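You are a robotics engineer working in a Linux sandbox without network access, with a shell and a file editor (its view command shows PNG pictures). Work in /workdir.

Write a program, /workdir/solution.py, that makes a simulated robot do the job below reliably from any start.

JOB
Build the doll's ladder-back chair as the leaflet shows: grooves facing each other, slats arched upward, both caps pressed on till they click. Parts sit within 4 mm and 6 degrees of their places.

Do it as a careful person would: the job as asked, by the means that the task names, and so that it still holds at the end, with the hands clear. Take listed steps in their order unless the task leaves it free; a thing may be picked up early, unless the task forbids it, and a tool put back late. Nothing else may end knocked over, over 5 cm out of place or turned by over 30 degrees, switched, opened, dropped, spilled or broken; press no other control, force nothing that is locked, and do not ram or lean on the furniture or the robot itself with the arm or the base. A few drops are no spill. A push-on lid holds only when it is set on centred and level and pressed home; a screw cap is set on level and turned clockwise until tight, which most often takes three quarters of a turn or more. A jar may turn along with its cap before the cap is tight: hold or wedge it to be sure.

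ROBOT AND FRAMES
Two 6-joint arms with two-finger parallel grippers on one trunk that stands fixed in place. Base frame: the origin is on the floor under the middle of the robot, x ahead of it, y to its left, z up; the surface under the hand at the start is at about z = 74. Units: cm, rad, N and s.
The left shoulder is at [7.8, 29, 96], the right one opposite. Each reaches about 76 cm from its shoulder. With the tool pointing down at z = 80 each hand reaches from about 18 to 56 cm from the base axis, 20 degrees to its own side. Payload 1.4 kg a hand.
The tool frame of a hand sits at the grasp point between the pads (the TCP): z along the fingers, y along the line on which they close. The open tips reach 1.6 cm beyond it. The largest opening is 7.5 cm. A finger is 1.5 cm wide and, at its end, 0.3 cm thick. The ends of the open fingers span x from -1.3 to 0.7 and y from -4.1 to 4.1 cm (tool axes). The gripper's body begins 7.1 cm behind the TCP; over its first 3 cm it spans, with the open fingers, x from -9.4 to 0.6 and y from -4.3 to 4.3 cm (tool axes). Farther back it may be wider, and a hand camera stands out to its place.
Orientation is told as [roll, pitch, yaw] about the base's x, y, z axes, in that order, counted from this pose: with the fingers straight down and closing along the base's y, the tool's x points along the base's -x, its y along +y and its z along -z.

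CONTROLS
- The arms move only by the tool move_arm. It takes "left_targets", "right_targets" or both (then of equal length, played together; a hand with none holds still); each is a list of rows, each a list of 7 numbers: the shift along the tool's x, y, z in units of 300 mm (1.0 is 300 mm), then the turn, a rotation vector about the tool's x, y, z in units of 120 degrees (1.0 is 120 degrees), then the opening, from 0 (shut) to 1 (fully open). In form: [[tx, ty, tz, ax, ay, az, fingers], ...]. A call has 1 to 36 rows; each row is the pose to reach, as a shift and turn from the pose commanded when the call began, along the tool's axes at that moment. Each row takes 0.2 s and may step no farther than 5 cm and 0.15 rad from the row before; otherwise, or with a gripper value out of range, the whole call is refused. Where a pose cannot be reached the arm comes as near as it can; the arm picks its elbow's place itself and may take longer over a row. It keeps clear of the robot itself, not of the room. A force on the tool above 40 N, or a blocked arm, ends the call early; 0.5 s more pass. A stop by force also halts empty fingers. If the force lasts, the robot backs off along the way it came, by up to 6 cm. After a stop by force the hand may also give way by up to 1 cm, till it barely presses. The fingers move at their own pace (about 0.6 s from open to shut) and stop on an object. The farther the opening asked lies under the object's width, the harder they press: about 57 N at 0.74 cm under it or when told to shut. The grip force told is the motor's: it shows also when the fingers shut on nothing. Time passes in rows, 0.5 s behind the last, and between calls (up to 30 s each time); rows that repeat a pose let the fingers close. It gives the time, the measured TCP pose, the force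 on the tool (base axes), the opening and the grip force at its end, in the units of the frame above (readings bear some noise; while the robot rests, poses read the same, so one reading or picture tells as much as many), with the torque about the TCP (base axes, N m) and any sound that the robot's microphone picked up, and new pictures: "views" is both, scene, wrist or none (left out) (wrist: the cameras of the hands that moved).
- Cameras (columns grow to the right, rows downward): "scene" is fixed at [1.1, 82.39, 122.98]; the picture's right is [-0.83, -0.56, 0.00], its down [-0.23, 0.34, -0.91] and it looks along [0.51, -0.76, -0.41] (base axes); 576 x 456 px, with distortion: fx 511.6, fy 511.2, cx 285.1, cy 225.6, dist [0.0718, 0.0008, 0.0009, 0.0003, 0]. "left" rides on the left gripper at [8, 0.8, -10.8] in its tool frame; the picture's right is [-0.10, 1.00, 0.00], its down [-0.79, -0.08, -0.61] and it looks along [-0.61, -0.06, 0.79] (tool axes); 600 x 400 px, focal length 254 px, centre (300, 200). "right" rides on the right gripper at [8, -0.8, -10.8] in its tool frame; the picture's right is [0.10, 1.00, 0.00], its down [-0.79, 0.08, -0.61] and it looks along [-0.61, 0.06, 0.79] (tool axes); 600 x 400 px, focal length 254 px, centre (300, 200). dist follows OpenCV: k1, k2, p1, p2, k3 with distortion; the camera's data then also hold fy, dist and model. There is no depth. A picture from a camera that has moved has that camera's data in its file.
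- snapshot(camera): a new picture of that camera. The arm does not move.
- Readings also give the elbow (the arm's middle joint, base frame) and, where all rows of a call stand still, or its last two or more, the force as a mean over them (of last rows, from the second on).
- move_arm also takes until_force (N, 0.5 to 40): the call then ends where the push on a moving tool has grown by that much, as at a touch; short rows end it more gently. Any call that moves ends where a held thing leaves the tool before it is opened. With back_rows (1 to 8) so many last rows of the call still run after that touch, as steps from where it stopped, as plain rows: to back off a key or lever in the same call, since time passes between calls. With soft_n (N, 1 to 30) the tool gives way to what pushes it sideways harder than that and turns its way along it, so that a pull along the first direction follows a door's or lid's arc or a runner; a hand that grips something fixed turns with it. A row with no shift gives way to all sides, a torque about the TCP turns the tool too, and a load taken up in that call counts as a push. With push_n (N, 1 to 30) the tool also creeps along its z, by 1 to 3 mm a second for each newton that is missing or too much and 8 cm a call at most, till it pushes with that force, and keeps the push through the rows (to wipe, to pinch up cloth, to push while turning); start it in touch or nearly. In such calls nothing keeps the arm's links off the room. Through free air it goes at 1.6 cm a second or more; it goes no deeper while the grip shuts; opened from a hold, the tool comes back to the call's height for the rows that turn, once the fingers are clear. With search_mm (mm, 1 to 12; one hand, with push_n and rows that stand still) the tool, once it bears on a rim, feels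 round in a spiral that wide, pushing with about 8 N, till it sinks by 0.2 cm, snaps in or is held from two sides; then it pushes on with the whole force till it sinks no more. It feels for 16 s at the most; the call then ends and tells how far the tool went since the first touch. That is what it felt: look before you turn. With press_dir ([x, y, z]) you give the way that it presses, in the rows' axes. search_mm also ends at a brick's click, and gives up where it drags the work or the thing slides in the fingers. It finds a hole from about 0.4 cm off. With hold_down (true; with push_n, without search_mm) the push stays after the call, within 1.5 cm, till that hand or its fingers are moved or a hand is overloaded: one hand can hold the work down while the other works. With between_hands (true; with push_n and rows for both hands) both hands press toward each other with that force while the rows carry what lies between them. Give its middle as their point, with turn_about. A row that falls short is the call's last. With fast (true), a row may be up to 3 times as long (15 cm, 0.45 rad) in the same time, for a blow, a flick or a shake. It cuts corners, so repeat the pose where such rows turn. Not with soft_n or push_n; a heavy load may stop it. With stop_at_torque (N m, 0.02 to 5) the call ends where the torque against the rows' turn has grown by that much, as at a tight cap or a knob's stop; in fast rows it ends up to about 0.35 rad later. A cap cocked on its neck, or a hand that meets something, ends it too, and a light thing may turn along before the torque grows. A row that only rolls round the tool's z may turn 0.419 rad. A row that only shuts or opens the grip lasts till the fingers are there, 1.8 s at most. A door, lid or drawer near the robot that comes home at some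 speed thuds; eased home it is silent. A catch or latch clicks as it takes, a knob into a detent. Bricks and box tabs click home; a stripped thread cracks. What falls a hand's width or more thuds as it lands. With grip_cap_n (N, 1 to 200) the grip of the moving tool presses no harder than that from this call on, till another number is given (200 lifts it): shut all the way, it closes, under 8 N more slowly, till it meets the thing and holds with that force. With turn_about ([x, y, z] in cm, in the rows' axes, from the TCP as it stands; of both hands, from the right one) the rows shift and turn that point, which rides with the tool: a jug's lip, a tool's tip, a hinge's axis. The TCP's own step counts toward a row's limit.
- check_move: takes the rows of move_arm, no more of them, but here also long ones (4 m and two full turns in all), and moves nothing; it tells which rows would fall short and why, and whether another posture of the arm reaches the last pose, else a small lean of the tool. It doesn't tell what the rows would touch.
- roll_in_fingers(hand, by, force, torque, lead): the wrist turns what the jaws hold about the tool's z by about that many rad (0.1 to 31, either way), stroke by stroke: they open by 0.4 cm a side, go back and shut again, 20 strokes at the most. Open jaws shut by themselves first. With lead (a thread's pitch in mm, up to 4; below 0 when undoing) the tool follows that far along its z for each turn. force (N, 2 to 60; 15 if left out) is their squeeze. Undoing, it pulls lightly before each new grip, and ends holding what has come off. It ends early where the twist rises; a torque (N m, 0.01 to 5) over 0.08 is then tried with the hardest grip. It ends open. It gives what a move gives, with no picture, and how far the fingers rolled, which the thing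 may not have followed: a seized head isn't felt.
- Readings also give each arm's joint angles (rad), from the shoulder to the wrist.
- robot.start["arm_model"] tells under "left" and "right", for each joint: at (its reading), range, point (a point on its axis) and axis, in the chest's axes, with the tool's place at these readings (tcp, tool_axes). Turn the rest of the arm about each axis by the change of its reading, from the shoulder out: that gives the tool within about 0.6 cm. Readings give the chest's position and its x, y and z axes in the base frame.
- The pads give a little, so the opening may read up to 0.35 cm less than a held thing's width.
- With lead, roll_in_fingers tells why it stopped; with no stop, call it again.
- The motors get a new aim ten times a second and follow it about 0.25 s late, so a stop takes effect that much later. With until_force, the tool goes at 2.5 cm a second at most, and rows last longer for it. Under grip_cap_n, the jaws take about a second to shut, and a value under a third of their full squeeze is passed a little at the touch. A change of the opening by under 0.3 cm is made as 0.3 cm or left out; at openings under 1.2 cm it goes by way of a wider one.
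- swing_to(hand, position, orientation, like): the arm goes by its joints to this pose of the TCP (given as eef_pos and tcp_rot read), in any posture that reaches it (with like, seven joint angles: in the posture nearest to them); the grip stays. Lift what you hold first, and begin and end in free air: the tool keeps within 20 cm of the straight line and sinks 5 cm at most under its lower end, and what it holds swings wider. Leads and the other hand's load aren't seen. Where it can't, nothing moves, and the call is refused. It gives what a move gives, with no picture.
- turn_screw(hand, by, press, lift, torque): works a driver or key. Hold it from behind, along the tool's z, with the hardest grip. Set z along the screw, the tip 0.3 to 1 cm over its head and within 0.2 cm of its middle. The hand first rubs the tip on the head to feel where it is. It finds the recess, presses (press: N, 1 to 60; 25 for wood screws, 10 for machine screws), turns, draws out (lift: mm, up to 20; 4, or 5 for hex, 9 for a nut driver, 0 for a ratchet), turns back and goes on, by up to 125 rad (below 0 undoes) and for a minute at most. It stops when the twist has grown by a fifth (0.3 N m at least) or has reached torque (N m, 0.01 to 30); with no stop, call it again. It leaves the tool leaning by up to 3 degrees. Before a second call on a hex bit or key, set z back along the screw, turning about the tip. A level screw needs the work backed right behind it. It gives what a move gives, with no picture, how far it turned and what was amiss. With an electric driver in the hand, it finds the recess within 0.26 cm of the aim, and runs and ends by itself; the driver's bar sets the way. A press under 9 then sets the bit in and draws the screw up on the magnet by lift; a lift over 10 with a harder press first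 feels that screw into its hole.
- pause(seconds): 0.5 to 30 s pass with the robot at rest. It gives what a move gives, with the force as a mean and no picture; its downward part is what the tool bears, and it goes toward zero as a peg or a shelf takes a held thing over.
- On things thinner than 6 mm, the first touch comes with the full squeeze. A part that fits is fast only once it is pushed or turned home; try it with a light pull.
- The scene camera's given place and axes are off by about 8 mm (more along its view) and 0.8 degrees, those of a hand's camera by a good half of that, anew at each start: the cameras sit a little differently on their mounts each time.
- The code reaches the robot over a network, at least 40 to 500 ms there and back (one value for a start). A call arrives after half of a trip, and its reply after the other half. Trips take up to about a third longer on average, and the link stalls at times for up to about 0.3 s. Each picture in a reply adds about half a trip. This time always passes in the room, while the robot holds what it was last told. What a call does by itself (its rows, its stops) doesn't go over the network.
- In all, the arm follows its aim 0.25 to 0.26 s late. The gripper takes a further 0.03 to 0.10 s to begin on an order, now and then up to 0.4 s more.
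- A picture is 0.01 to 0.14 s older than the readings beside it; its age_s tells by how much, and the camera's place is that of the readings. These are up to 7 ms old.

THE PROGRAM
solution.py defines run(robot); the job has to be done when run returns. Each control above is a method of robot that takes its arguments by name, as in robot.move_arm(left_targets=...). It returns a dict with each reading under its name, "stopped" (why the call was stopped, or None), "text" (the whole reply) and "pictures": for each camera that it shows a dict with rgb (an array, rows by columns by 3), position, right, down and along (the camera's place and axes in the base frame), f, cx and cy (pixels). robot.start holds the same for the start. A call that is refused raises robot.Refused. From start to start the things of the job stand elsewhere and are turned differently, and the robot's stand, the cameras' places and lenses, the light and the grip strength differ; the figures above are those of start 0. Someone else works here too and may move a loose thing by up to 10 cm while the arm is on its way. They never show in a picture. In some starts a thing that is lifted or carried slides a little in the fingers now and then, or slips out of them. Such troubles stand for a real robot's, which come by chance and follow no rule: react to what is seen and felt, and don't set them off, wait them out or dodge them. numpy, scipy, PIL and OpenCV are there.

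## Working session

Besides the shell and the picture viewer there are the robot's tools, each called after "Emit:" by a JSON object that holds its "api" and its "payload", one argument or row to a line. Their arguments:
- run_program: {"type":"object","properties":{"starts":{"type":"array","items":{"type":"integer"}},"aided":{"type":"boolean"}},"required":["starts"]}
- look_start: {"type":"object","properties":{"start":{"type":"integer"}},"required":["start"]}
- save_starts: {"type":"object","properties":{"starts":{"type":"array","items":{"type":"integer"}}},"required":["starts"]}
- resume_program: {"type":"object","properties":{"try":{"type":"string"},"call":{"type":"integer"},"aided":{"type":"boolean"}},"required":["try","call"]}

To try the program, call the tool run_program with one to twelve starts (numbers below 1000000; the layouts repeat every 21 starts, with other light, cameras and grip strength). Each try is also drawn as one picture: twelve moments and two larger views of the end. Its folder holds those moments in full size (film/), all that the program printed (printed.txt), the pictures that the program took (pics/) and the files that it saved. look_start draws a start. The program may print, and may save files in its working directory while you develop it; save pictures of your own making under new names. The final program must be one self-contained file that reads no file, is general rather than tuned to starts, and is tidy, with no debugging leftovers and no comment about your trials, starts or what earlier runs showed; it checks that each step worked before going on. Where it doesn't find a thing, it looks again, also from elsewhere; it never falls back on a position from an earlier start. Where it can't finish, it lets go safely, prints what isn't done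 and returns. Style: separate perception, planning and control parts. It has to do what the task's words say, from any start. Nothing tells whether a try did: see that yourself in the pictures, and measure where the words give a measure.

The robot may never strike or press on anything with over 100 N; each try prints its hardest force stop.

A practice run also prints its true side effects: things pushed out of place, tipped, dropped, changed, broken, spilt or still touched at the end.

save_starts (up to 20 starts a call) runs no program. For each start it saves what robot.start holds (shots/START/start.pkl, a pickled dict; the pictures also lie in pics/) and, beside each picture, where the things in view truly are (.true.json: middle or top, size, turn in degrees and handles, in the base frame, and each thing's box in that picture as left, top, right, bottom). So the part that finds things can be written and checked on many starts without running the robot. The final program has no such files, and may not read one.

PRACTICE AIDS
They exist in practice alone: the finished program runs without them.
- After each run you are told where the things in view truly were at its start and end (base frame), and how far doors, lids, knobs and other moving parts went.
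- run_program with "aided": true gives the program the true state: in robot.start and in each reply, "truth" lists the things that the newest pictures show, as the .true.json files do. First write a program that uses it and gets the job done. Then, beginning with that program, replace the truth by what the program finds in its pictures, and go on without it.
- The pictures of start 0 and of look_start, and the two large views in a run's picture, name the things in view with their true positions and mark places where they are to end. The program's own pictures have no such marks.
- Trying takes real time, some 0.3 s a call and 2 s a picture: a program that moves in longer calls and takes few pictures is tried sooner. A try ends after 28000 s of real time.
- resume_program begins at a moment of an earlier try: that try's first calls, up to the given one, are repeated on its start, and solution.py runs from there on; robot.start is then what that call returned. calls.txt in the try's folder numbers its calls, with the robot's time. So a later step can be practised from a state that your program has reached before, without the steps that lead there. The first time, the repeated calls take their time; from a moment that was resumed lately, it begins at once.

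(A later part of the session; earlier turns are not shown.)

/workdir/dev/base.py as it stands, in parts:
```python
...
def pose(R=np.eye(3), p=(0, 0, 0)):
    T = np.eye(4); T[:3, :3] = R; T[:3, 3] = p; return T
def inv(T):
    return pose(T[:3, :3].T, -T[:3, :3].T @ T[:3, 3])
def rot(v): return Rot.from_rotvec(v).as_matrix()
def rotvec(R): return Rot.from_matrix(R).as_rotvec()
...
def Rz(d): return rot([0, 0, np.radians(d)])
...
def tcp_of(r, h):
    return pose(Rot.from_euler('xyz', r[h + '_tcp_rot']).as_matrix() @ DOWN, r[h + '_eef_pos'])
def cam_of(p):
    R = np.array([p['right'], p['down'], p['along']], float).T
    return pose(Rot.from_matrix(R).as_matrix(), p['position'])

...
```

View /workdir/tmp/a.png

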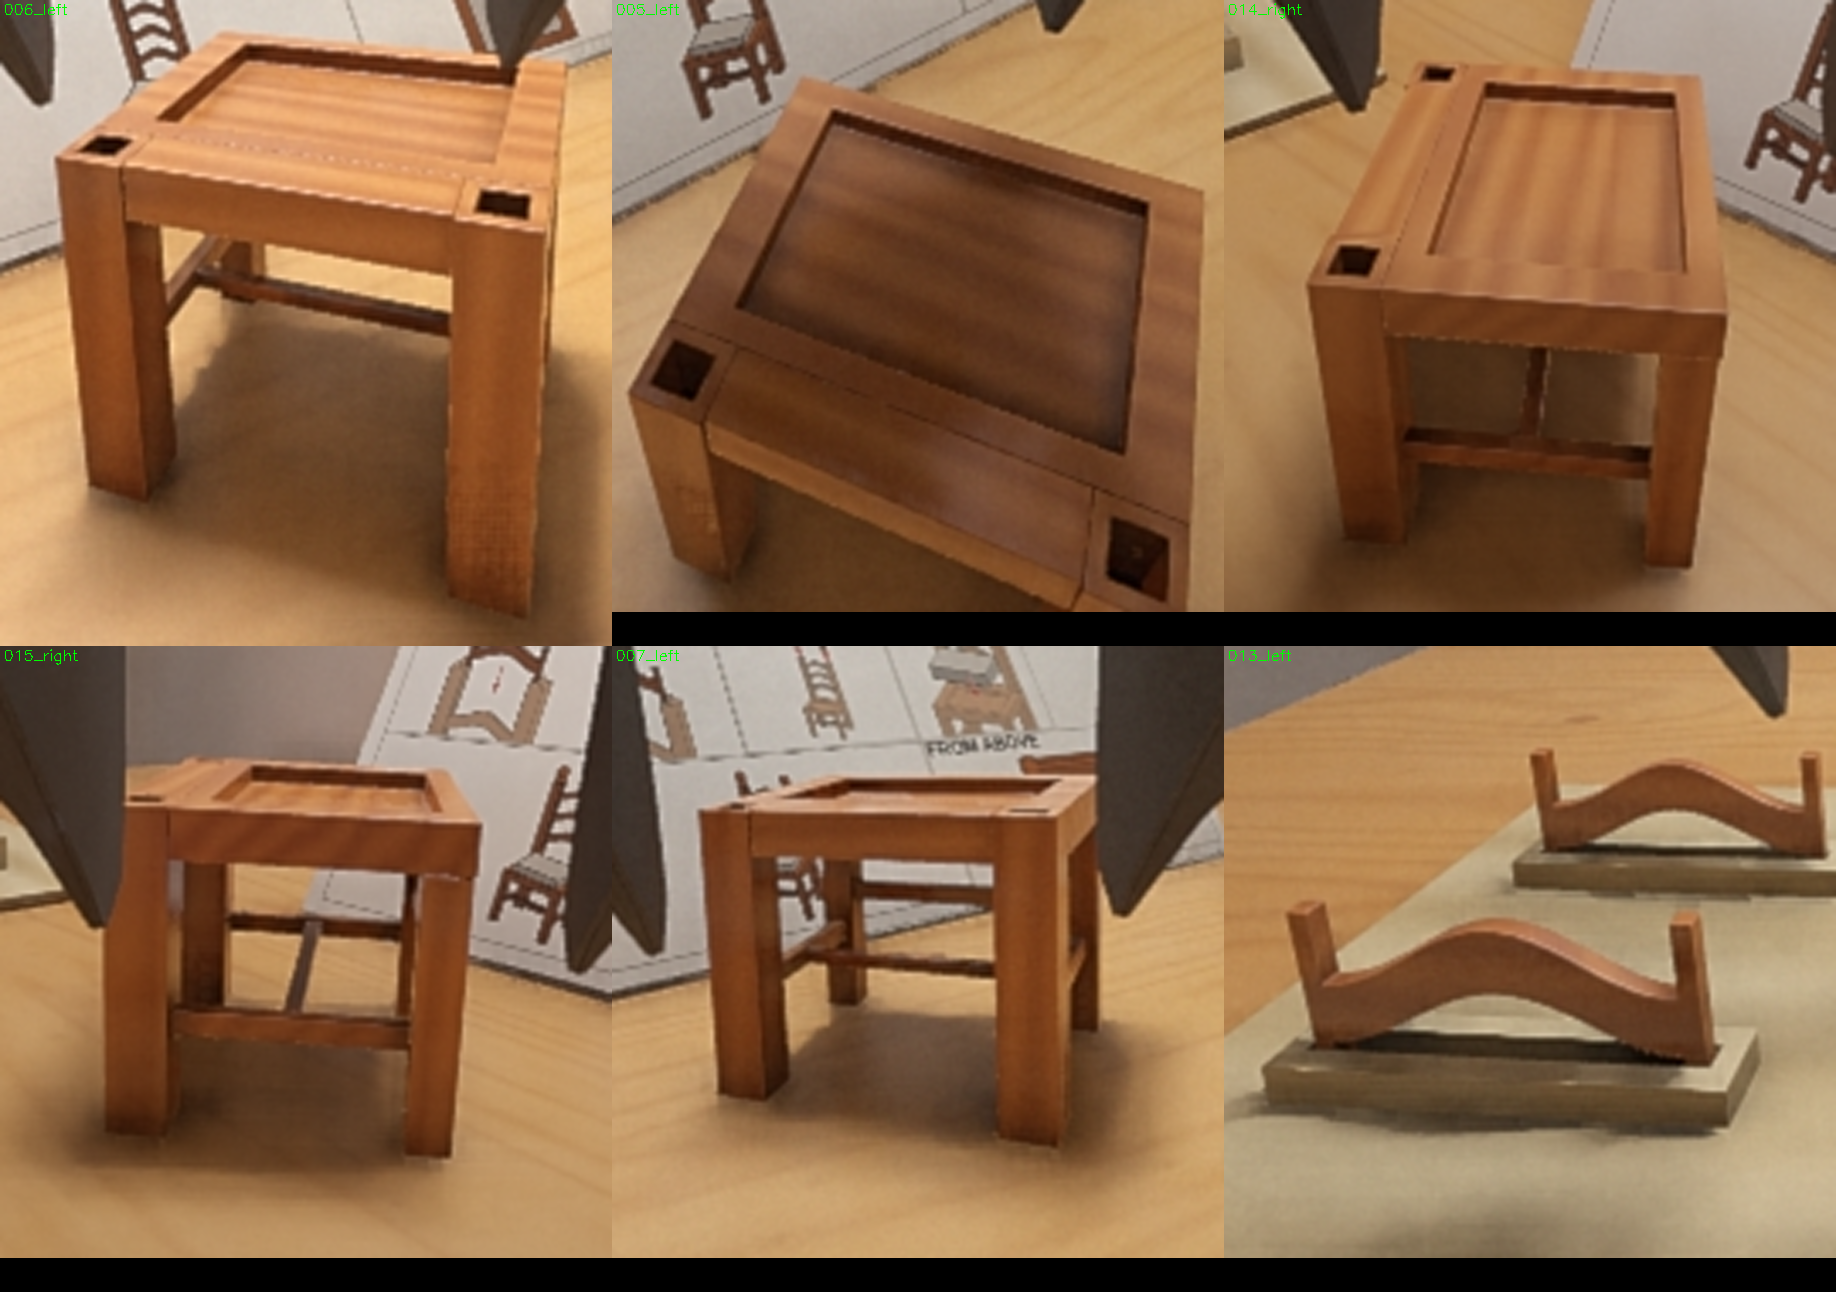

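View /workdir/tmp/b.png

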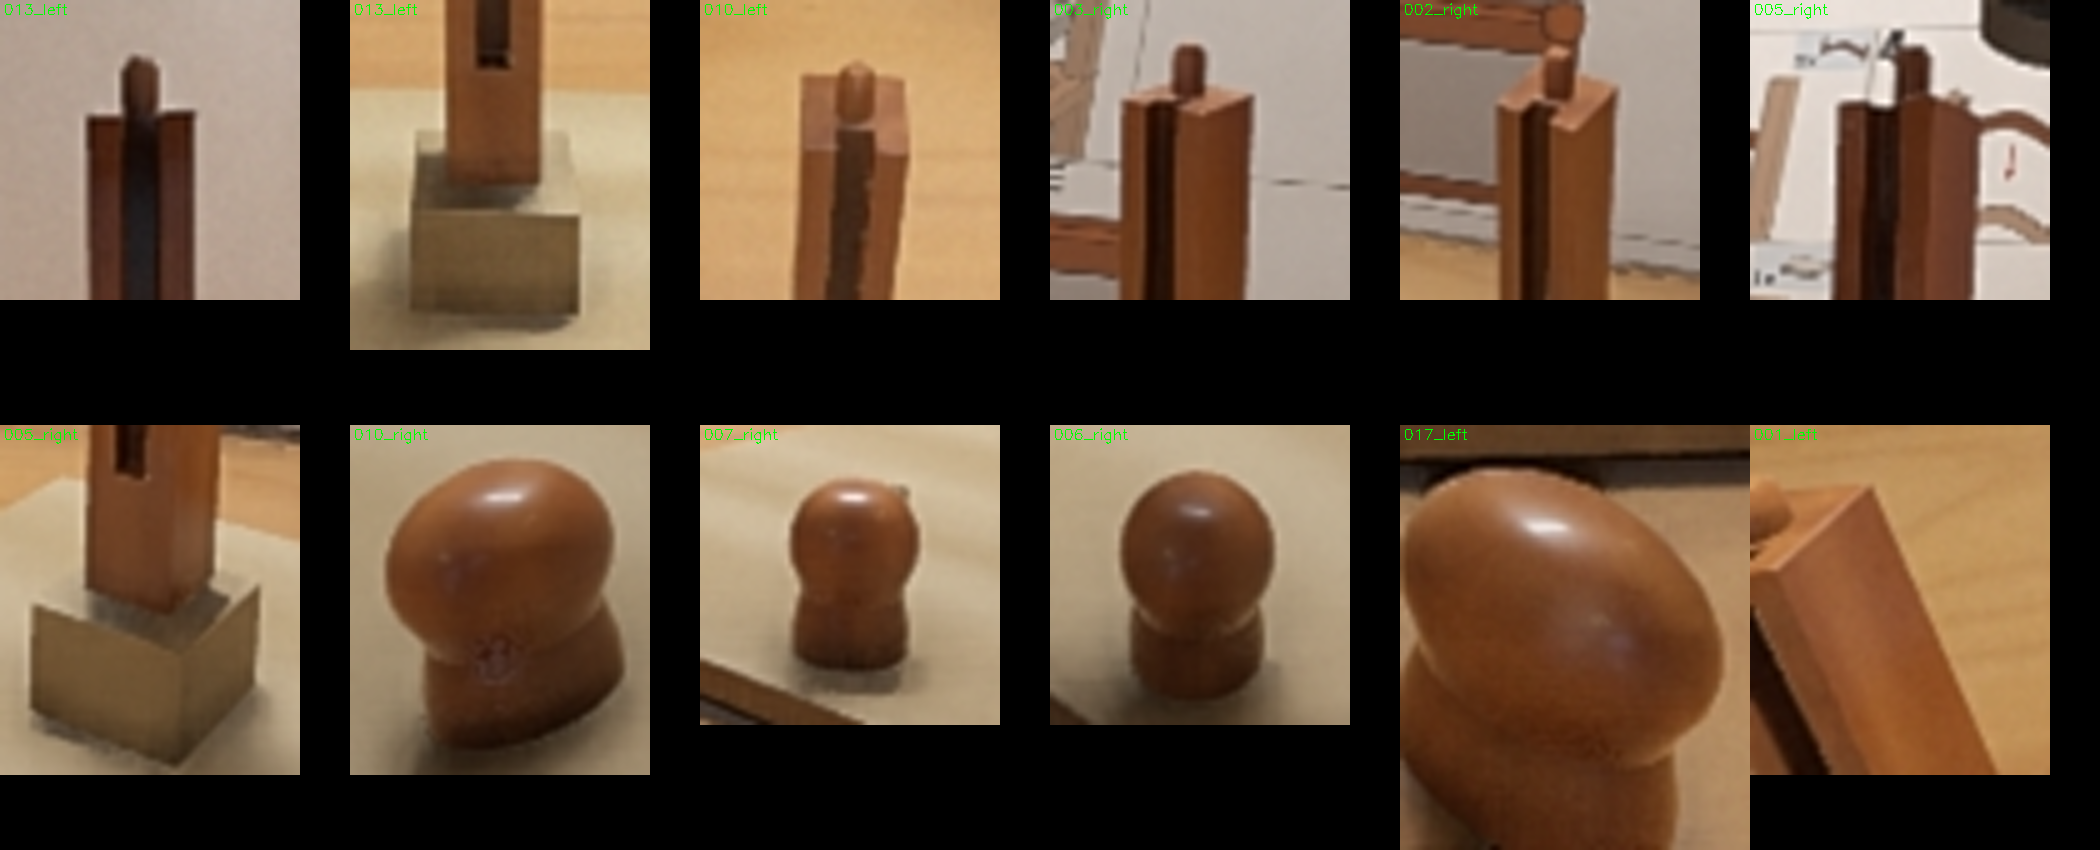

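View /workdir/tmp/c.png

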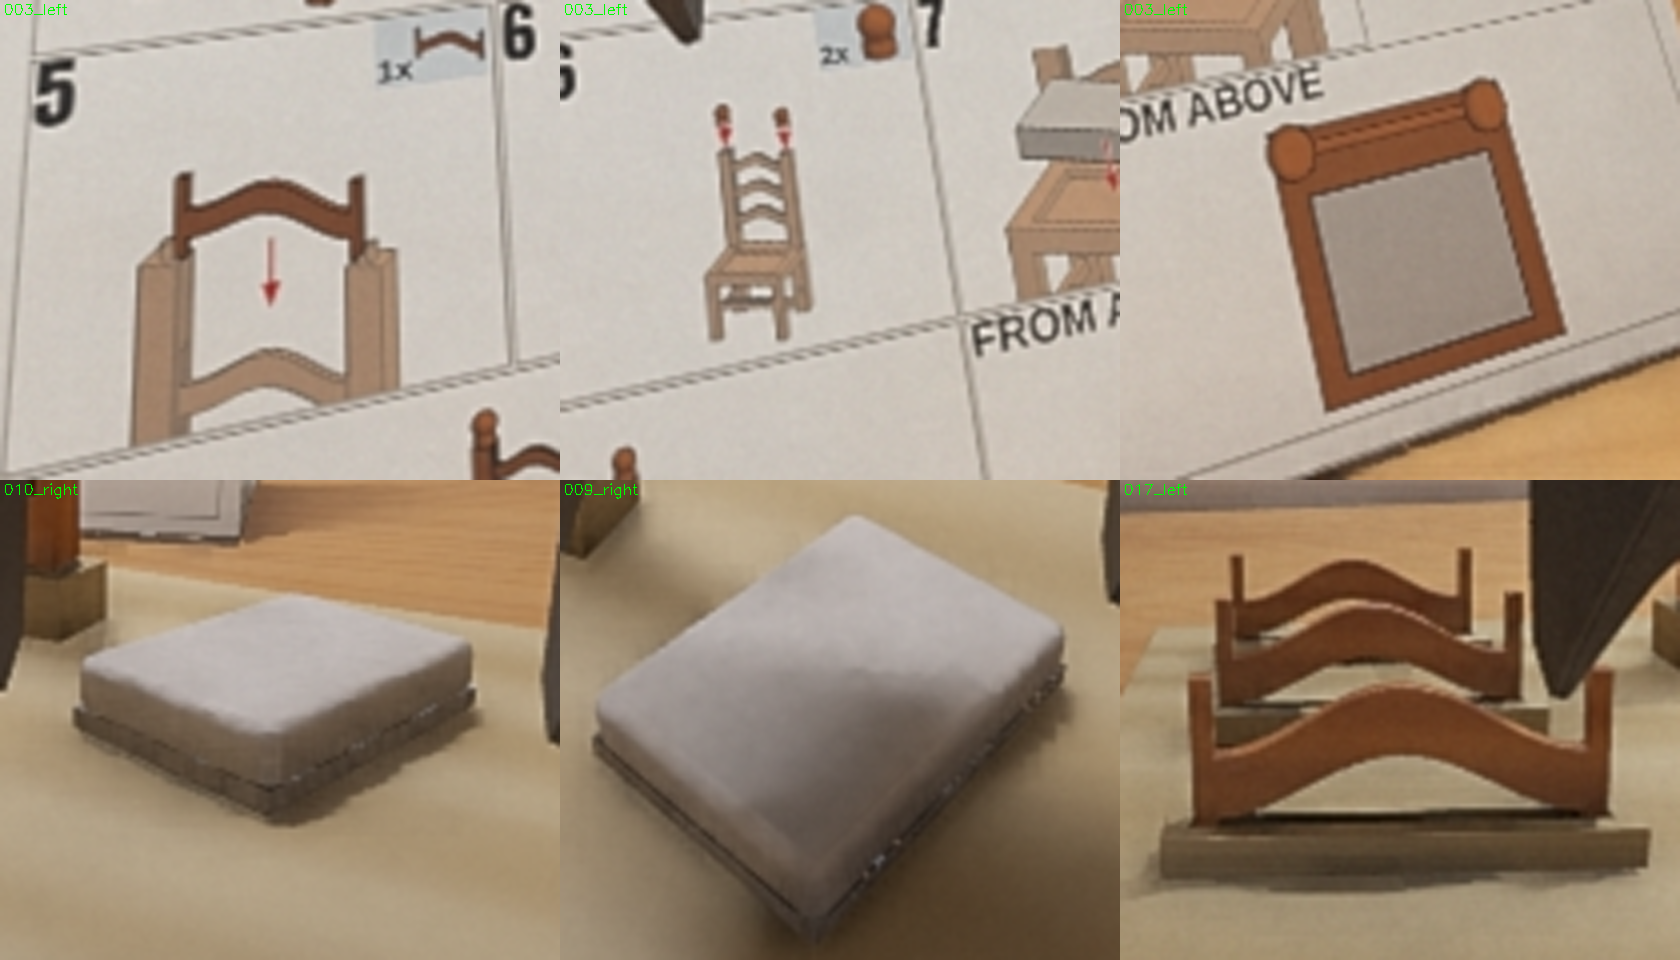

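```bash
cd /workdir && cat > dev/vis0.py <<'EOF'
from base import *
import json
np.set_printoptions(precision=2, suppress=True, linewidth=170)

class Shape:
    """Boxes for occlusion and straight edges for fitting."""
    def __init__(self):
        self.boxes, self.lines = [], []
    def solid(self, x, y, z):
        self.boxes.append([sorted(x), sorted(y), sorted(z)])
    def line(self, *pts):
        for a, b in zip(pts, pts[1:]): self.lines.append((a, b))
    def ring(self, x, y, z):
        self.line((x[0], y[0], z), (x[1], y[0], z), (x[1], y[1], z), (x[0], y[1], z), (x[0], y[0], z))
    def uprights(self, x, y, z):
        for a in x:
            for b in y: self.line((a, b, z[0]), (a, b, z[1]))
    def box(self, x, y, z, top=True, bottom=True):
        self.solid(x, y, z); self.uprights(x, y, z)
        if top: self.ring(x, y, z[1])
        if bottom: self.ring(x, y, z[0])
    def done(self, step, counts=None):
        L = np.array(self.lines, float); d = L[:, 1] - L[:, 0]; n = np.linalg.norm(d, axis=1)
        self.counts = np.maximum(1, (n / step).round().astype(int)) if counts is None else counts
        self.edge = np.repeat(np.arange(len(L)), self.counts)
        t = np.concatenate([(np.arange(c) + 0.5) / c for c in self.counts])
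        self.pts = L[self.edge, 0] + t[:, None] * d[self.edge]
        self.tan = (d / self.counts[:, None])[self.edge]
        self.B = np.array(self.boxes, float)
        return self

FP = dict(w=5.0, yb=4.4, yf=-4.4, h=8.5, li=3.2, ly=2.6, zs=7.3, sx=4.1, sy=3.5, s=0.5, rx=3.9, r0=-3.8, r1=2.0, rz=8.0,
          f0=3.6, f1=4.9, g0=-4.3, g1=-3.0, a0=2.7, a1=3.3, b0=3.9, b1=4.4, c0=-0.3, c1=0.2, d0=2.75, d1=3.25, e0=4.3, e1=4.9, k0=-3.9, k1=-3.4)
def frame_shape(P=FP, counts=None):
    globals().update({'_' + k: v for k, v in P.items()})
    S = Shape()
    S.ring((-_w, _w), (_yf, _yb), _h)
    S.ring((-_rx, _rx), (_r0, _r1), _h); S.ring((-_rx, _rx), (_r0, _r1), _rz)
    S.solid((-_w, _w), (_yf, _yb), (_zs, _rz)); S.solid((-_w, _w), (_yf, _r0), (_zs, _h)); S.solid((-_w, _w), (_r1, _yb), (_zs, _h))
    S.line((-_w, _ly, _zs), (-_w, _yf, _zs), (_w, _yf, _zs), (_w, _ly, _zs)); S.line((-_li, _yb, _zs), (_li, _yb, _zs))
    for m in (-1, 1):
        S.solid((m * _rx, m * _w), (_yf, _yb), (_zs, _h))
        S.ring((m * _sx - _s, m * _sx + _s), (_sy - _s, _sy + _s), _h)
        S.box((m * _li, m * _w), (_ly, _yb), (0, _zs), top=False)
        S.box((m * _f0, m * _f1), (_g0, _g1), (0, _zs), top=False)
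        S.uprights([m * _w], (_yf, _yb), (_zs, _h))
        S.solid((m * _b0, m * _b1), (_g1, _ly), (_a0, _a1))
        for x in (_b0, _b1):
            for z in (_a0, _a1): S.line((m * x, _g1, z), (m * x, _ly, z))
    for x, ys, zs in ((_b0, (_c0, _c1), (_d0, _d1)), (_f0, (_k0, _k1), (_e0, _e1))):
        S.solid((-x, x), ys, zs)
        for y in ys:
            for z in zs: S.line((-x, y, z), (x, y, z))
    return S.done(0.15, counts)

PP = dict(w=0.75, t=0.45, z0=1.8, z1=14.9, g=0.25, gx=0.25, gz=3.8, pr=0.25, top=15.7)
def post_shape(P=PP, counts=None):
    globals().update({'_' + k: v for k, v in P.items()})
    S = Shape()
    S.box((-_t, _t), (-_t, _t), (0, _z0), top=False)
    S.ring((-_w, _w), (-_w, _w), _z0); S.uprights((-_w, _w), (-_w, _w), (_z0, _z1))
    S.line((_w, _g, _z1), (_w, _w, _z1), (-_w, _w, _z1), (-_w, -_w, _z1), (_w, -_w, _z1), (_w, -_g, _z1), (_gx, -_g, _z1), (_gx, _g, _z1), (_w, _g, _z1), (_w, _g, _gz), (_w, -_g, _gz), (_w, -_g, _z1))
    S.solid((-_w, _gx), (-_w, _w), (_z0, _z1)); S.solid((-_w, _w), (-_w, _w), (_z0, _gz))
    for m in (-1, 1): S.solid((-_w, _w), (m * _g, m * _w), (_z0, _z1))
    S.solid((-_pr, _pr), (-_pr, _pr), (_z1, _top))
    return S.done(0.15, counts)

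SP = dict(l=3.85, i=3.4, t=0.2, h=3.6, z0=0.9, z1=2.1, a=1.2, a1=1.2, s=3.4)
def slat_shape(P=SP, counts=None):
    globals().update({'_' + k: v for k, v in P.items()})
    S = Shape()
    for m in (-1, 1):
        S.solid((m * _i, m * _l), (-_t, _t), (0, _h))
        S.ring((m * _i, m * _l), (-_t, _t), 0); S.ring((m * _i, m * _l), (-_t, _t), _h)
        S.uprights([m * _l], (-_t, _t), (0, _h)); S.uprights([m * _i], (-_t, _t), (0, _z0)); S.uprights([m * _i], (-_t, _t), (_z1, _h))
    xs = np.linspace(-_i, _i, 17); up = 0.5 + 0.5 * np.cos(np.pi * xs / _s)
    for y in (-_t, _t):
        S.line(*[(x, y, _z0 + _a * u) for x, u in zip(xs, up)]); S.line(*[(x, y, _z1 + _a1 * u) for x, u in zip(xs, up)])
    for k in range(16):
        S.solid((xs[k] - .03, xs[k + 1] + .03), (-_t, _t), (_z0 + _a * max(up[k:k + 2]), _z1 + _a1 * min(up[k:k + 2])))
    return S.done(0.15, counts)

BP = dict(x=12, y=12.5, h=0.8, s=1.15, sh=2.6, rx=4.5, ry=0.85, rh=1.5)
def board_shape(side, P=BP, counts=None):
    globals().update({'_' + k: v for k, v in P.items()})
    S = Shape()
    S.solid((-_x, _x), (-_y, _y), (0, _h)); S.ring((-_x, _x), (-_y, _y), _h)
    S.box((6 * side - _s, 6 * side + _s), (6 - _s, 6 + _s), (_h, _sh))
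    if side > 0:
        for y in (-7, 0, 7): S.box((-5 - _rx, -5 + _rx), (y - _ry, y + _ry), (_h, _rh))
    return S.done(0.3, counts)

class Node:
    def __init__(self, name, T, parent=None, shape=None):
        self.name, self.T, self.parent, self.shape = name, T.copy(), parent, shape
    @property
    def W(self): return self.T if self.parent is None else self.parent.W @ self.T
    def under(self, other): return self is other or (self.parent is not None and self.parent.under(other))

def apply(T, p): return p @ T[:3, :3].T + T[:3, 3]

class View:
    def __init__(self, pic, node):
        self.rgb = pic['rgb']; self.img = self.rgb.astype(np.float32); self.node = node
        self.f, self.c = pic['f'], np.array([pic['cx'], pic['cy']]) - 0.5
        self.mask = np.zeros(self.rgb.shape[:2], bool)
    def project(self, p):
        c = apply(inv(self.node.W), p); z = np.maximum(c[..., 2:], 0.1)
        return c[..., :2] / z * self.f + self.c, c[..., 2]

def hidden(eye, pts, bodies, eps=0.02):
    out = np.zeros(len(pts), bool)
    for b in bodies:
        I = inv(b.W); o = apply(I, eye); d = apply(I, pts) - o
        d = np.where(np.abs(d) < 1e-9, 1e-9, d)
        t0 = (b.shape.B[None, :, :, 0] + eps - o) / d[:, None]; t1 = (b.shape.B[None, :, :, 1] - eps - o) / d[:, None]
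        a = np.minimum(t0, t1).max(2); z = np.maximum(t0, t1).min(2)
        out |= ((a < z) & (a < 1) & (z > 0)).any(1)
    return out

def samples(view, body, bodies):
    p = apply(body.W, body.shape.pts); t = body.shape.tan @ body.W[:3, :3].T
    uv, z = view.project(p); d = view.project(p + t)[0] - uv; L = np.linalg.norm(d, axis=1)
    H, W = view.mask.shape
    ok = (z > 2) & (uv[:, 0] > 3) & (uv[:, 0] < W - 4) & (uv[:, 1] > 3) & (uv[:, 1] < H - 4) & (L > 0.05)
    i = np.flatnonzero(ok)
    i = i[~view.mask[uv[i, 1].round().astype(int), uv[i, 0].round().astype(int)]]
    i = i[~hidden(view.node.W[:3, 3], p[i], bodies)]
    n = np.c_[-d[i, 1], d[i, 0]] / L[i, None]
    return i, uv[i], n, np.minimum(L[i] / 2, 1)

def peaks(view, uv, n, R):
    s = np.arange(-R - 1, R + 1.01, 0.5); t = np.c_[n[:, 1], -n[:, 0]]
    prof = 0
    for k in (-0.8, 0, 0.8):
        g = (uv[:, None] + k * t[:, None] + s[None, :, None] * n[:, None]).astype(np.float32)
        prof = prof + cv2.remap(view.img, g[..., 0], g[..., 1], cv2.INTER_CUBIC, borderMode=cv2.BORDER_REPLICATE) / 3
    g = np.linalg.norm(prof[:, 2:] - prof[:, :-2], axis=2)
    a, b, c = g[:, :-2], g[:, 1:-1], g[:, 2:]
    off = s[2:-2] + 0.25 * np.clip((c - a) / np.maximum(2 * b - a - c, 1e-6), -1, 1)
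    con = b / (np.linalg.norm(prof[:, 2:-2], axis=2) + 30)
    w = np.where((b > a) & (b >= c), con ** 2 / (con ** 2 + 0.08 ** 2), 0)
    return off, w

def choose(off, w, pred, sig):
    r = w * np.exp(-0.5 * ((off - pred[:, None]) / sig) ** 2); tot = r.sum(1)
    return (r * off).sum(1) / (tot + 1e-9), tot / (tot + 0.15)

def fit(views, bodies, free, sigmas=(4, 2.5, 1.5, 1, 0.7, 0.6), use=None):
    nodes = list(free); T0 = [n.T.copy() for n in nodes]
    S = np.concatenate([np.maximum(np.r_[free[n][:3], np.radians(free[n][3:])], 1e-6) for n in nodes]); x = np.zeros(len(S))
    for sig in sigmas:
        Js, O, Wt, Lw = [], [], [], []
        for v in views:
            C = v.node.W
            for b in (use or bodies):
                i, uv, n, lw = samples(v, b, bodies)
                if not len(i): continue
                off, w = peaks(v, uv, n, np.ceil(3 * sig))
                p = apply(b.W, b.shape.pts[i]); c = apply(inv(C), p)
                g = np.c_[n, -(n * c[:, :2]).sum(1) / c[:, 2]] * (v.f / c[:, 2:]) @ C[:3, :3].T
                J = np.zeros((len(i), len(S)))
                for k, nd in enumerate(nodes):
                    sg = int(b.under(nd)) - int(v.node.under(nd))
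                    if sg:
                        N = nd.W; J[:, 6 * k:6 * k + 6] = sg * np.c_[g @ N[:3, :3], np.cross(p - N[:3, 3], g) @ N[:3, :3]]
                Js.append(J); O.append(off); Wt.append(w); Lw.append(lw)
        J, O, Wt, Lw = map(np.concatenate, (Js, O, Wt, Lw)); d = np.zeros(len(S))
        for _ in range(8):
            m, w = choose(O, Wt, J @ d, sig); ww = w * Lw / (2 * sig) ** 2
            d = np.linalg.solve((J * ww[:, None]).T @ J + np.diag(S ** -2.), J.T @ (ww * m) - x / S ** 2)
        x += d
        for k, nd in enumerate(nodes): nd.T = nd.T @ pose(rot(d[6 * k + 3:6 * k + 6]), d[6 * k:6 * k + 3])
    return (w * Lw).sum() / Lw.sum()

def overlay(view, bodies, sc=2, crop=None):
    im = cv2.resize(view.rgb[..., ::-1], None, fx=sc, fy=sc, interpolation=cv2.INTER_CUBIC)
    for b in bodies:
        i, uv, n, lw = samples(view, b, bodies)
        for u in (uv + 0.5) * sc - 0.5: im[int(round(u[1])), int(round(u[0]))] = (0, 255, 0) if sc < 4 else (255, 255, 0)
    if crop is not None:
        u = (view.project(np.asarray(crop[0], float))[0] * sc).astype(int); r = int(crop[1] * sc)
        im = cv2.getRectSubPix(im, (2 * r + 1, 2 * r + 1), (float(np.clip(u[0], 0, im.shape[1] - 1)), float(np.clip(u[1], 0, im.shape[0] - 1))))
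    return np.ascontiguousarray(im[::-1, ::-1])
def sheet(path, ims, cols):
    ims = list(ims)
    while len(ims) % cols: ims.append(ims[0] * 0)
    cv2.imwrite(path, np.vstack([np.hstack(ims[i:i + cols]) for i in range(0, len(ims), cols)]))

def world_of(truth):
    out = []
    for t in truth:
        T = pose(Rz(t['yaw']), t['centre'][:2] + [t['foot_top_z'][0]])
        sh = {'doll chair frame': frame_shape, 'grooved post': post_shape, 'arched slat': slat_shape, 'parts board': lambda: board_shape(np.sign(t['centre'][1]))}.get(t['name'])
        if sh: out.append(Node(t['name'], T, None, sh()))
    return out
EOF
cat > dev/t2.py <<'EOF'
from vis0 import *
log=pickle.load(open('../runs/003_start0/log.pkl','rb'))
bodies=world_of(log[0]['r']['truth'])
ims=[]
for k,h in ((0,'left'),(5,'left'),(7,'left'),(1,'right'),(3,'right'),(10,'right')):
    p=log[k]['r']['pictures'][h]
    ims.append(overlay(View(p,Node('c',cam_of(p))),bodies,1))
sheet('../tmp/a.png',ims,3)
EOF
cd dev && python3 t2.py
```

```text
(no output)
```

View /workdir/tmp/a.png

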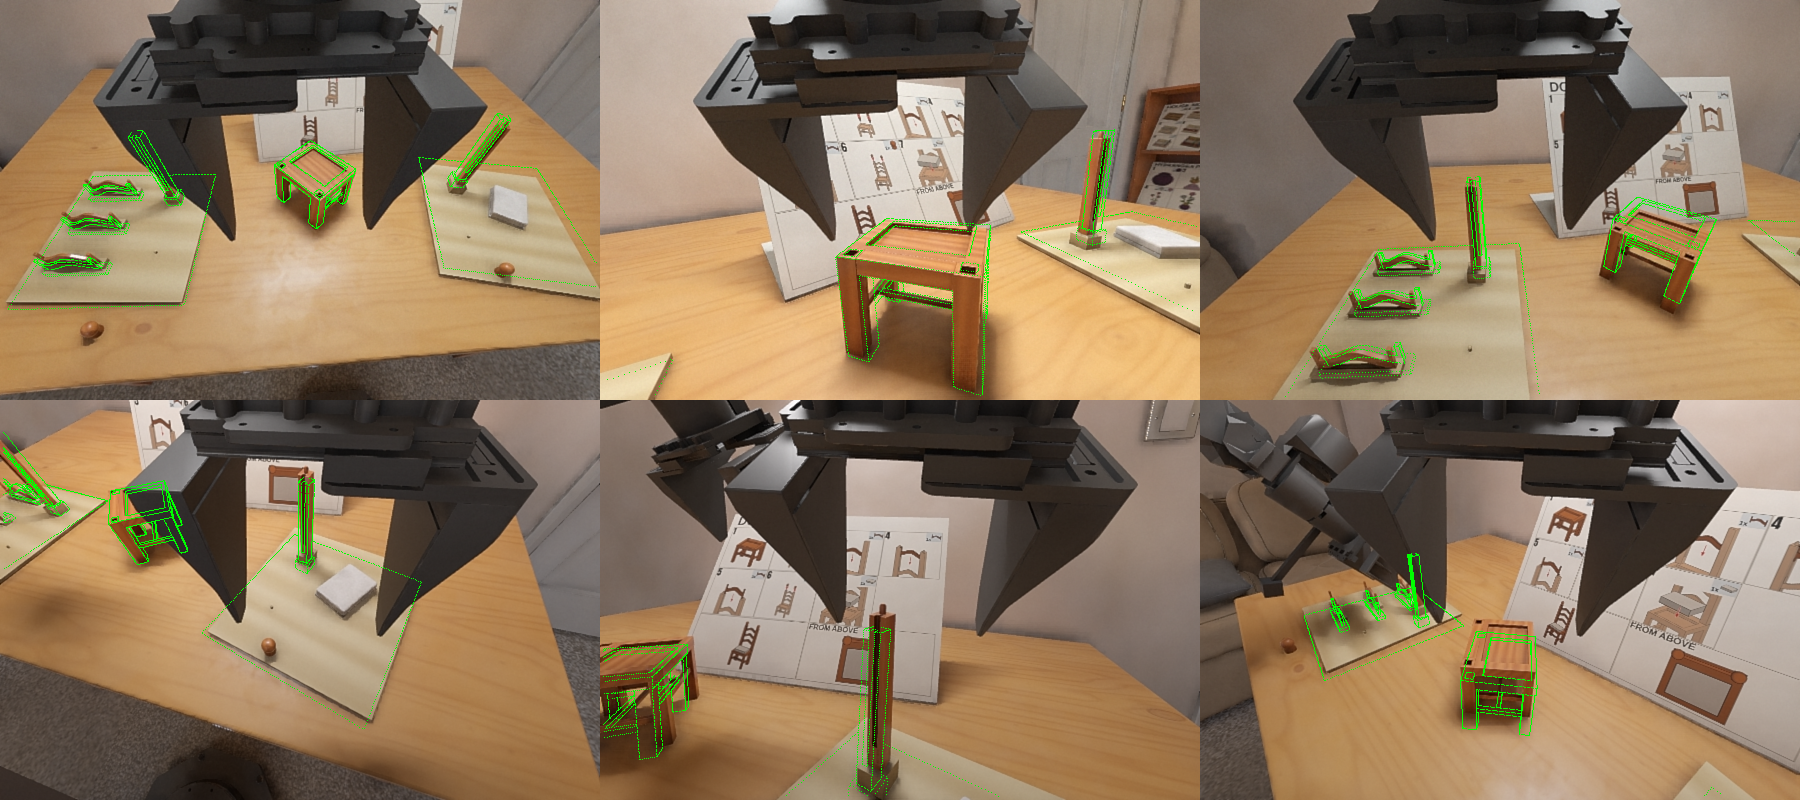

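```bash
cd /workdir/dev && cat >> vis0.py <<'EOF'

def edge_maps(view):
    if not hasattr(view, '_dt'):
        im = cv2.GaussianBlur(np.log(view.img + 25), (0, 0), 0.8)
        gx = cv2.Sobel(im, -1, 1, 0) / 8; gy = cv2.Sobel(im, -1, 0, 1) / 8
        k = (gx ** 2 + gy ** 2).argmax(2)[..., None]
        gx = np.take_along_axis(gx, k, 2)[..., 0]; gy = np.take_along_axis(gy, k, 2)[..., 0]
        e = cv2.Canny((gx * 1e4).astype(np.int16), (gy * 1e4).astype(np.int16), 200, 400, L2gradient=True) > 0
        e &= ~view.mask
        a = np.arctan2(gy, gx); out = []
        for j in range(12):
            m = e & (np.abs(np.sin(a - j * np.pi / 12)) < 0.33)
            out.append(cv2.distanceTransform((~m).astype(np.uint8), cv2.DIST_L2, 3))
        view._dt = np.array(out)
    return view._dt

def jacobian(v, b, p, n, nodes):
    C = v.node.W; c = apply(inv(C), p)
    g = np.c_[n, -(n * c[:, :2]).sum(1) / c[:, 2]] * (v.f / c[:, 2:]) @ C[:3, :3].T
    J = np.zeros((len(p), 6 * len(nodes)))
    for k, nd in enumerate(nodes):
        sg = int(b.under(nd)) - int(v.node.under(nd))
        if sg:
            N = nd.W; J[:, 6 * k:6 * k + 6] = sg * np.c_[g @ N[:3, :3], np.cross(p - N[:3, 3], g) @ N[:3, :3]]
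    return J

def search(v, bodies, free, use=None, N=1500):
    nodes = list(free); rng = np.random.default_rng(0); dt = edge_maps(v)
    S = np.concatenate([np.r_[free[n][:3], np.radians(free[n][3:])] for n in nodes])
    U, JU, JV, O, LW = [], [], [], [], []
    for b in (use or bodies):
        i, uv, n, lw = samples(v, b, bodies); p = apply(b.W, b.shape.pts[i])
        U.append(uv); LW.append(lw); O.append(np.round(np.arctan2(n[:, 1], n[:, 0]) / np.pi * 12).astype(int) % 12)
        JU.append(jacobian(v, b, p, n * 0 + [1, 0], nodes)); JV.append(jacobian(v, b, p, n * 0 + [0, 1], nodes))
    U, JU, JV, O, LW = map(np.concatenate, (U, JU, JV, O, LW))
    if LW.sum() < 10: return 0
    i = rng.choice(len(U), 300, p=LW / LW.sum()); U, JU, JV, O = U[i], JU[i] * S, JV[i] * S, O[i]
    X = rng.normal(size=(N * 3, len(S))); Hs = (JU.T @ JU + JV.T @ JV) / len(U)
    for sig in (6, 5, 4, 3, 3, 2, 2, 1.5, 1.5):
        u = np.clip(U[:, 0] + X @ JU.T + .5, 0, dt.shape[2] - 1).astype(int); w = np.clip(U[:, 1] + X @ JV.T + .5, 0, dt.shape[1] - 1).astype(int)
        sc = (1 / (1 + (dt[O, w, u] / sig) ** 2)).mean(1) - 0.002 * (X ** 2).sum(1)
        best = X[np.argsort(-sc)[:N // 15]]
        L = np.linalg.cholesky(np.linalg.inv(Hs / (0.5 * sig) ** 2 + 4 * np.eye(len(S))))
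        X = np.r_[best, np.repeat(best, 14, 0) + rng.normal(size=(14 * len(best), len(S))) @ L.T]
    d = best[0] * S
    for k, nd in enumerate(nodes): nd.T = nd.T @ pose(rot(d[6 * k + 3:6 * k + 6]), d[6 * k:6 * k + 3])
    return sc.max()
EOF
cat > t3.py <<'EOF'
from vis0 import *
log=pickle.load(open('../runs/003_start0/log.pkl','rb'))
bodies=world_of(log[0]['r']['truth'])
ims=[];views=[]
for h in ('left','right'):
    st=np.array([l['r']['pictures'][h]['rgb'] for l in log[:14]]).astype(float)
    sat=(st[...,0]-st[...,2])/(st[...,0]+20)
    dark=((st.max(3)<85)|((sat<0.08))).mean(0)>0.85
    dark=cv2.dilate(cv2.morphologyEx(dark.astype(np.uint8),cv2.MORPH_CLOSE,np.ones((15,15))),np.ones((7,7)))>0
    for k in range(14):
        r=log[k]['r']; p=r['pictures'][h]
        hand=Node('h',tcp_of(r,h)); v=View(p,Node('c',inv(hand.T)@cam_of(p),hand)); v.mask=dark; v.read=hand.T.copy(); v.h=h; v.q=r[h+'_joint angles']
        t=time.time()
        s=search(v,bodies,{hand:[.7,.7,.7,2,2,2]}); t1=time.time()
        q=fit([v],bodies,{hand:[.6,.6,.6,3,3,3]},(2,1.5,1,.7,.6)) if s else 0
        E=inv(v.read)@hand.T
        print(h,k,round(s,2),round(q,2),'tool',E[:3,3],np.degrees(rotvec(E[:3,:3])),'base',hand.T[:3,3]-v.read[:3,3],v.q,round(t1-t,2),round(time.time()-t1,2))
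        if (h,k) not in (('left',2),('left',3)): views.append(v)
        if hasattr(v,'_dt'): del v._dt
pickle.dump((views,bodies),open('../tmp/v0.pkl','wb'))
EOF
python3 t3.py
```

```text
left 0 0.73 0.77 tool [-0.06  0.02 -0.37] [ 1.25  0.15 -1.34] base [0.06 0.02 0.37] [0.501, 0.208, 0.0, 1.47, 1.463, 1.56, 0.497] 0.27 0.51
left 1 0.77 0.73 tool [-0.09 -0.33 -0.65] [ 1.37  0.28 -0.78] base [-0.33 -0.29  0.59] [0.401, 0.297, 0.0, 1.457, 0.796, 1.735, 0.253] 0.19 0.19
left 2 0.59 0.6 tool [-0.14  0.36 -1.37] [ 1.6   0.41 -0.85] base [-0.65  0.42  1.2 ] [0.286, 0.681, 0.0, 1.047, 0.806, 1.688, 0.161] 0.16 0.03
left 3 0 0 tool [0. 0. 0.] [0. 0. 0.] base [0. 0. 0.] [0.562, 1.061, 0.0, 0.379, 1.052, 1.841, 0.356] 0.05 0.0
left 4 0.73 0.72 tool [-0.    0.07 -0.45] [ 1.21 -0.25 -1.21] base [-0.08  0.11  0.44] [0.375, 0.949, 0.0, 0.719, 1.208, 1.566, -0.035] 0.19 0.27
left 5 0.73 0.73 tool [ 0.17  0.11 -0.5 ] [ 1.43  0.22 -0.93] base [-0.36  0.29  0.29] [0.374, 0.332, 0.0, 1.997, 0.138, 1.536, -0.044] 0.21 0.31
left 6 0.7 0.71 tool [-0.16  0.14 -0.51] [ 1.27 -0.   -0.94] base [-0.16  0.23  0.48] [0.361, 0.178, 0.0, 2.456, -0.253, 1.525, -0.044] 0.21 0.31
left 7 0.73 0.74 tool [-0.3  -0.21 -0.42] [ 1.68 -0.6  -1.29] base [ 0.1  -0.21  0.51] [-0.093, -0.112, 0.0, 2.054, 0.773, 1.534, -0.08] 0.23 0.47
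left 8 0.77 0.73 tool [-0.12 -0.12 -0.44] [ 1.77 -0.74 -1.29] base [-0.02 -0.13  0.46] [-0.15, 0.56, 0.0, 1.213, 1.019, 1.557, -0.056] 0.2 0.24
left 9 0.78 0.76 tool [-0.09 -0.12 -0.47] [ 1.57 -0.33 -1.44] base [-0.24 -0.15  0.4 ] [-0.168, 0.157, 0.0, 2.1, 0.124, 1.527, -0.059] 0.19 0.18
left 10 0.77 0.75 tool [-0.23 -0.13 -0.55] [ 1.45 -0.26 -1.5 ] base [-0.16 -0.15  0.57] [-0.173, 0.312, 0.0, 2.196, -0.061, 1.527, -0.056] 0.2 0.24
left 11 0.74 0.76 tool [-0.4  -0.04 -0.4 ] [ 2.11 -0.42 -1.38] base [0.21 0.04 0.52] [-0.456, 0.105, 0.0, 2.145, 0.48, 1.541, -0.072] 0.2 0.23
left 12 0.73 0.74 tool [-0.35 -0.19 -0.42] [ 1.61 -0.89 -1.53] base [ 0.1  -0.19  0.54] [-0.597, 0.295, 0.0, 2.168, 0.246, 1.288, -0.553] 0.21 0.3
left 13 0.74 0.76 tool [-0.35 -0.16 -0.42] [ 1.99 -0.99 -1.45] base [-0.   -0.17  0.55] [-0.703, 0.276, 0.0, 2.419, -0.136, 1.143, -0.564] 0.2 0.29
right 0 0.74 0.77 tool [-0.26  0.08  0.  ] [0.31 2.56 1.58] base [0.26 0.08 0.  ] [0.49, 0.19, 0.0, 1.491, 1.454, 1.562, 0.489] 0.21 0.34
right 1 0.74 0.79 tool [-0.03  0.42 -0.12] [-1.38  2.45  1.53] base [-0.06  0.42  0.12] [0.208, 0.089, 0.0, 1.857, 1.203, 1.569, 0.003] 0.2 0.31
right 2 0.73 0.71 tool [ 0.33 -0.01  0.4 ] [-1.11  2.7   1.42] base [-0.12 -0.04 -0.51] [0.236, 0.332, 0.0, 1.566, 0.81, 1.573, 0.003] 0.2 0.32
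right 3 0.72 0.71 tool [0.65 0.25 0.65] [-1.24  2.64  0.9 ] base [-0.06  0.24 -0.92] [0.197, 0.105, 0.0, 2.082, 0.18, 1.574, 0.002] 0.2 0.26
right 4 0.74 0.73 tool [ 0.62 -0.11  0.63] [-1.05  2.76  1.1 ] base [ 0.04 -0.1  -0.88] [0.237, 0.29, 0.0, 2.25, -0.195, 1.573, 0.003] 0.21 0.28
right 5 0.75 0.78 tool [ 0.33 -0.16  0.43] [-1.1   2.53  1.36] base [-0.05 -0.19 -0.53] [0.386, 0.194, 0.0, 2.382, 0.126, 1.571, 0.007] 0.2 0.28
right 6 0.7 0.74 tool [0.5  0.13 0.63] [-1.02  2.84  0.82] base [-0.02  0.13 -0.8 ] [0.384, 0.0, 0.0, 2.85, -0.414, 1.573, 0.007] 0.23 0.37
right 7 0.72 0.7 tool [0.05 0.49 0.32] [-1.33  1.89  1.07] base [ 0.01  0.49 -0.32] [0.093, 0.421, 0.0, 1.93, 0.452, 1.574, -0.002] 0.18 0.13
right 8 0.75 0.73 tool [0.49 0.27 0.63] [-1.05  2.75  1.41] base [-0.02  0.26 -0.8 ] [0.099, 0.122, 0.0, 2.587, -0.236, 1.583, 0.003] 0.2 0.24
right 9 0.7 0.78 tool [ 0.19 -0.16  0.31] [-0.99  2.3   1.56] base [ 0.01 -0.18 -0.35] [0.497, 0.005, 0.0, 1.815, 0.986, 1.569, 0.0] 0.23 0.42
right 10 0.64 0.72 tool [ 0.56 -0.38  0.48] [-0.63  3.04  1.45] base [ 0.01 -0.48 -0.67] [0.707, 0.499, 0.0, 1.21, 1.004, 1.566, 0.0] 0.22 0.4
right 11 0.69 0.68 tool [ 0.74 -0.38  0.63] [-0.77  3.09  1.08] base [-0.01 -0.51 -0.91] [0.705, 0.812, 0.0, 1.033, 0.794, 1.564, -0.003] 0.23 0.43
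right 12 0.66 0.74 tool [ 0.97 -0.41  0.78] [-0.92  3.43  0.73] base [ 0.14 -0.42 -1.23] [0.71, 0.52, 0.0, 1.89, -0.021, 1.571, 0.002] 0.24 0.42
right 13 0.77 0.76 tool [ 0.44 -0.01  0.43] [-1.11  2.68  1.13] base [-0.23 -0.16 -0.54] [0.607, 0.194, 0.0, 1.635, 0.995, 1.564, 0.0] 0.22 0.41
```

```bash
cd /workdir/dev && cat > t4.py <<'EOF'
from vis0 import *
views,bodies=pickle.load(open('../tmp/v0.pkl','rb'))
PS={'doll chair frame':(FP,frame_shape),'grooved post':(PP,post_shape),'arched slat':(SP,slat_shape),'parts board':(BP,None)}
def mk(b,P,counts=None):
    return board_shape(np.sign(b.T[1,3]),P,counts) if b.name=='parts board' else PS[b.name][1](P,counts)
fixed={('parts board','x'),('parts board','y')}
keys=[(n,k) for n in PS for k in PS[n][0] if (n,k) not in fixed]
nodes=[v.node.parent for v in views]+bodies
S=np.concatenate([[.6,.6,.6,.05,.05,.05]]*len(views)+[[.03,.03,1e-4,1e-5,1e-5,.005]]*len(bodies)+[[0.15]*len(keys)]+[[.3,.3,.3]*2])
x=np.zeros(len(S))
for sig in (1.5,1,.8,.6,.5,.5):
    H=np.diag(S**-2.); g=-x/S**2
    dP={}
    for b in bodies:
        P=PS[b.name][0]; b.shape=mk(b,P)
        dP[b]={j:(mk(b,{**P,k:P[k]+1e-3},b.shape.counts).pts-b.shape.pts)/1e-3 for j,(n,k) in enumerate(keys) if n==b.name}
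    rs=[]
    for v in views:
        for b in bodies:
            i,uv,n,lw=samples(v,b,bodies)
            if not len(i): continue
            p=apply(b.W,b.shape.pts[i]); z=v.project(p)[1]
            lw=lw*(1 if b.name=='parts board' else np.minimum(1,(18/z)**4))
            m,w=choose(*peaks(v,uv,n,np.ceil(3*sig)),np.zeros(len(i)),sig)
            J=np.zeros((len(i),len(S))); J[:,:6*len(nodes)]=jacobian(v,b,p,n,nodes)
            gb=jacobian(v,b,p,n,[b])[:,:3]
            for j,d in dP[b].items(): J[:,6*len(nodes)+j]=(gb*d[i]).sum(1)
            o=len(S)-6+3*(v.h=='right'); J[:,o:o+2]=n; J[:,o+2]=((uv-v.c)*n).sum(1)/v.f
            ww=w*lw/sig**2; H+=(J*ww[:,None]).T@J; g+=J.T@(ww*m); rs.append(((ww*m*m).sum(),ww.sum()))
    d=np.linalg.solve(H,g); x+=d
    for k,nd in enumerate(nodes): nd.T=nd.T@pose(rot(d[6*k+3:6*k+6]),d[6*k:6*k+3])
    for j,(n,k) in enumerate(keys): PS[n][0][k]+=d[6*len(nodes)+j]
    for v in views:
        o=len(S)-6+3*(v.h=='right'); v.c=v.c+d[o:o+2]; v.f+=d[o+2]
    rs=np.sum(rs,0); print(sig,np.sqrt(rs[0]/rs[1]),x[-6:])
for n in PS: print(n,{k:round(float(a),2) for k,a in PS[n][0].items()})
for b in bodies: b.shape=mk(b,PS[b.name][0])
for v in views:
    E=inv(v.read)@v.node.parent.T; print(v.h,E[:3,3],np.degrees(rotvec(E[:3,:3])))
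fr=bodies[0].T[:3,3]+[0,0,4.5]
sheet('../tmp/a.png',[overlay(views[3],bodies,4,(fr,90)),overlay(views[23],bodies,4,(fr,90)),overlay(views[8],bodies,4,((50,44,77),90)),overlay(views[16],bodies,4,((52,-18.8,81),90))],2)
pickle.dump((views,bodies),open('../tmp/v1.pkl','wb'))
EOF
python3 t4.py
```

```text
1.5 0.5101292836830281 [ 0.12  0.15 -0.15 -0.1   0.08  0.11]
1 0.3480213273399976 [ 0.13  0.17 -0.13 -0.15  0.12  0.1 ]
0.8 0.290393579708538 [ 0.11  0.17 -0.13 -0.19  0.12  0.04]
0.6 0.26364990370420105 [ 0.11  0.15 -0.27 -0.21  0.19 -0.01]
0.5 0.24687822291404538 [ 0.11  0.17 -0.38 -0.23  0.28 -0.06]
0.5 0.24187254158713728 [ 0.11  0.22 -0.38 -0.24  0.3  -0.09]
doll chair frame {'w': 5.0, 'yb': 4.31, 'yf': -4.42, 'h': 8.47, 'li': 3.41, 'ly': 2.56, 'zs': 7.23, 'sx': 4.15, 'sy': 3.43, 's': 0.53, 'rx': 3.85, 'r0': -3.63, 'r1': 2.09, 'rz': 7.91, 'f0': 3.81, 'f1': 4.9, 'g0': -4.37, 'g1': -3.18, 'a0': 2.61, 'a1': 3.26, 'b0': 4.09, 'b1': 4.51, 'c0': -0.39, 'c1': 0.04, 'd0': 2.74, 'd1': 3.14, 'e0': 4.02, 'e1': 4.67, 'k0': -3.98, 'k1': -3.51}
grooved post {'w': 0.73, 't': 0.46, 'z0': 1.9, 'z1': 14.87, 'g': 0.26, 'gx': 0.33, 'gz': 3.87, 'pr': 0.25, 'top': 15.7}
arched slat {'l': 3.83, 'i': 3.43, 't': 0.2, 'h': 3.53, 'z0': 0.85, 'z1': 2.03, 'a': 1.17, 'a1': 1.27, 's': 3.42}
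parts board {'x': 12.0, 'y': 12.5, 'h': 0.73, 's': 1.27, 'sh': 2.52, 'rx': 4.39, 'ry': 0.73, 'rh': 1.51}
left [-0.1  -0.04 -0.24] [ 1.18  0.06 -1.36]
left [ 0.04 -0.28 -0.52] [ 1.44  0.05 -0.82]
left [-0.08 -0.04 -0.34] [ 1.07 -0.28 -1.2 ]
left [ 0.13 -0.02 -0.42] [ 1.23  0.23 -0.96]
left [-0.18  0.02 -0.49] [ 1.03  0.11 -1.02]
left [-0.27 -0.23 -0.39] [ 1.65 -0.74 -1.25]
left [-0.17 -0.1  -0.45] [ 1.86 -0.68 -1.2 ]
left [-0.09 -0.08 -0.48] [ 1.69 -0.29 -1.33]
left [-0.23 -0.09 -0.51] [ 1.68 -0.29 -1.35]
left [-0.36 -0.07 -0.32] [ 2.02 -0.66 -1.57]
left [-0.34 -0.22 -0.37] [ 1.48 -0.96 -1.62]
left [-0.33 -0.23 -0.38] [ 1.68 -1.06 -1.64]
right [-0.24  0.04  0.13] [0.28 2.38 1.57]
right [-0.03  0.41 -0.01] [-1.38  2.31  1.55]
right [0.33 0.   0.49] [-1.01  2.58  1.5 ]
right [0.63 0.27 0.78] [-1.15  2.62  0.96]
right [ 0.64 -0.1   0.73] [-0.94  2.63  1.2 ]
right [ 0.33 -0.16  0.52] [-1.08  2.4   1.4 ]
right [0.51 0.1  0.72] [-1.02  2.72  0.84]
right [0.   0.44 0.43] [-1.43  1.85  1.17]
right [0.51 0.26 0.7 ] [-1.15  2.68  1.33]
right [ 0.18 -0.17  0.38] [-0.97  2.23  1.6 ]
right [ 0.63 -0.47  0.6 ] [-0.65  2.8   1.41]
right [ 0.8  -0.53  0.67] [-0.82  2.92  1.01]
right [ 1.1  -0.58  0.69] [-0.9   3.25  0.72]
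right [ 0.42 -0.03  0.52] [-1.09  2.62  1.15]
```

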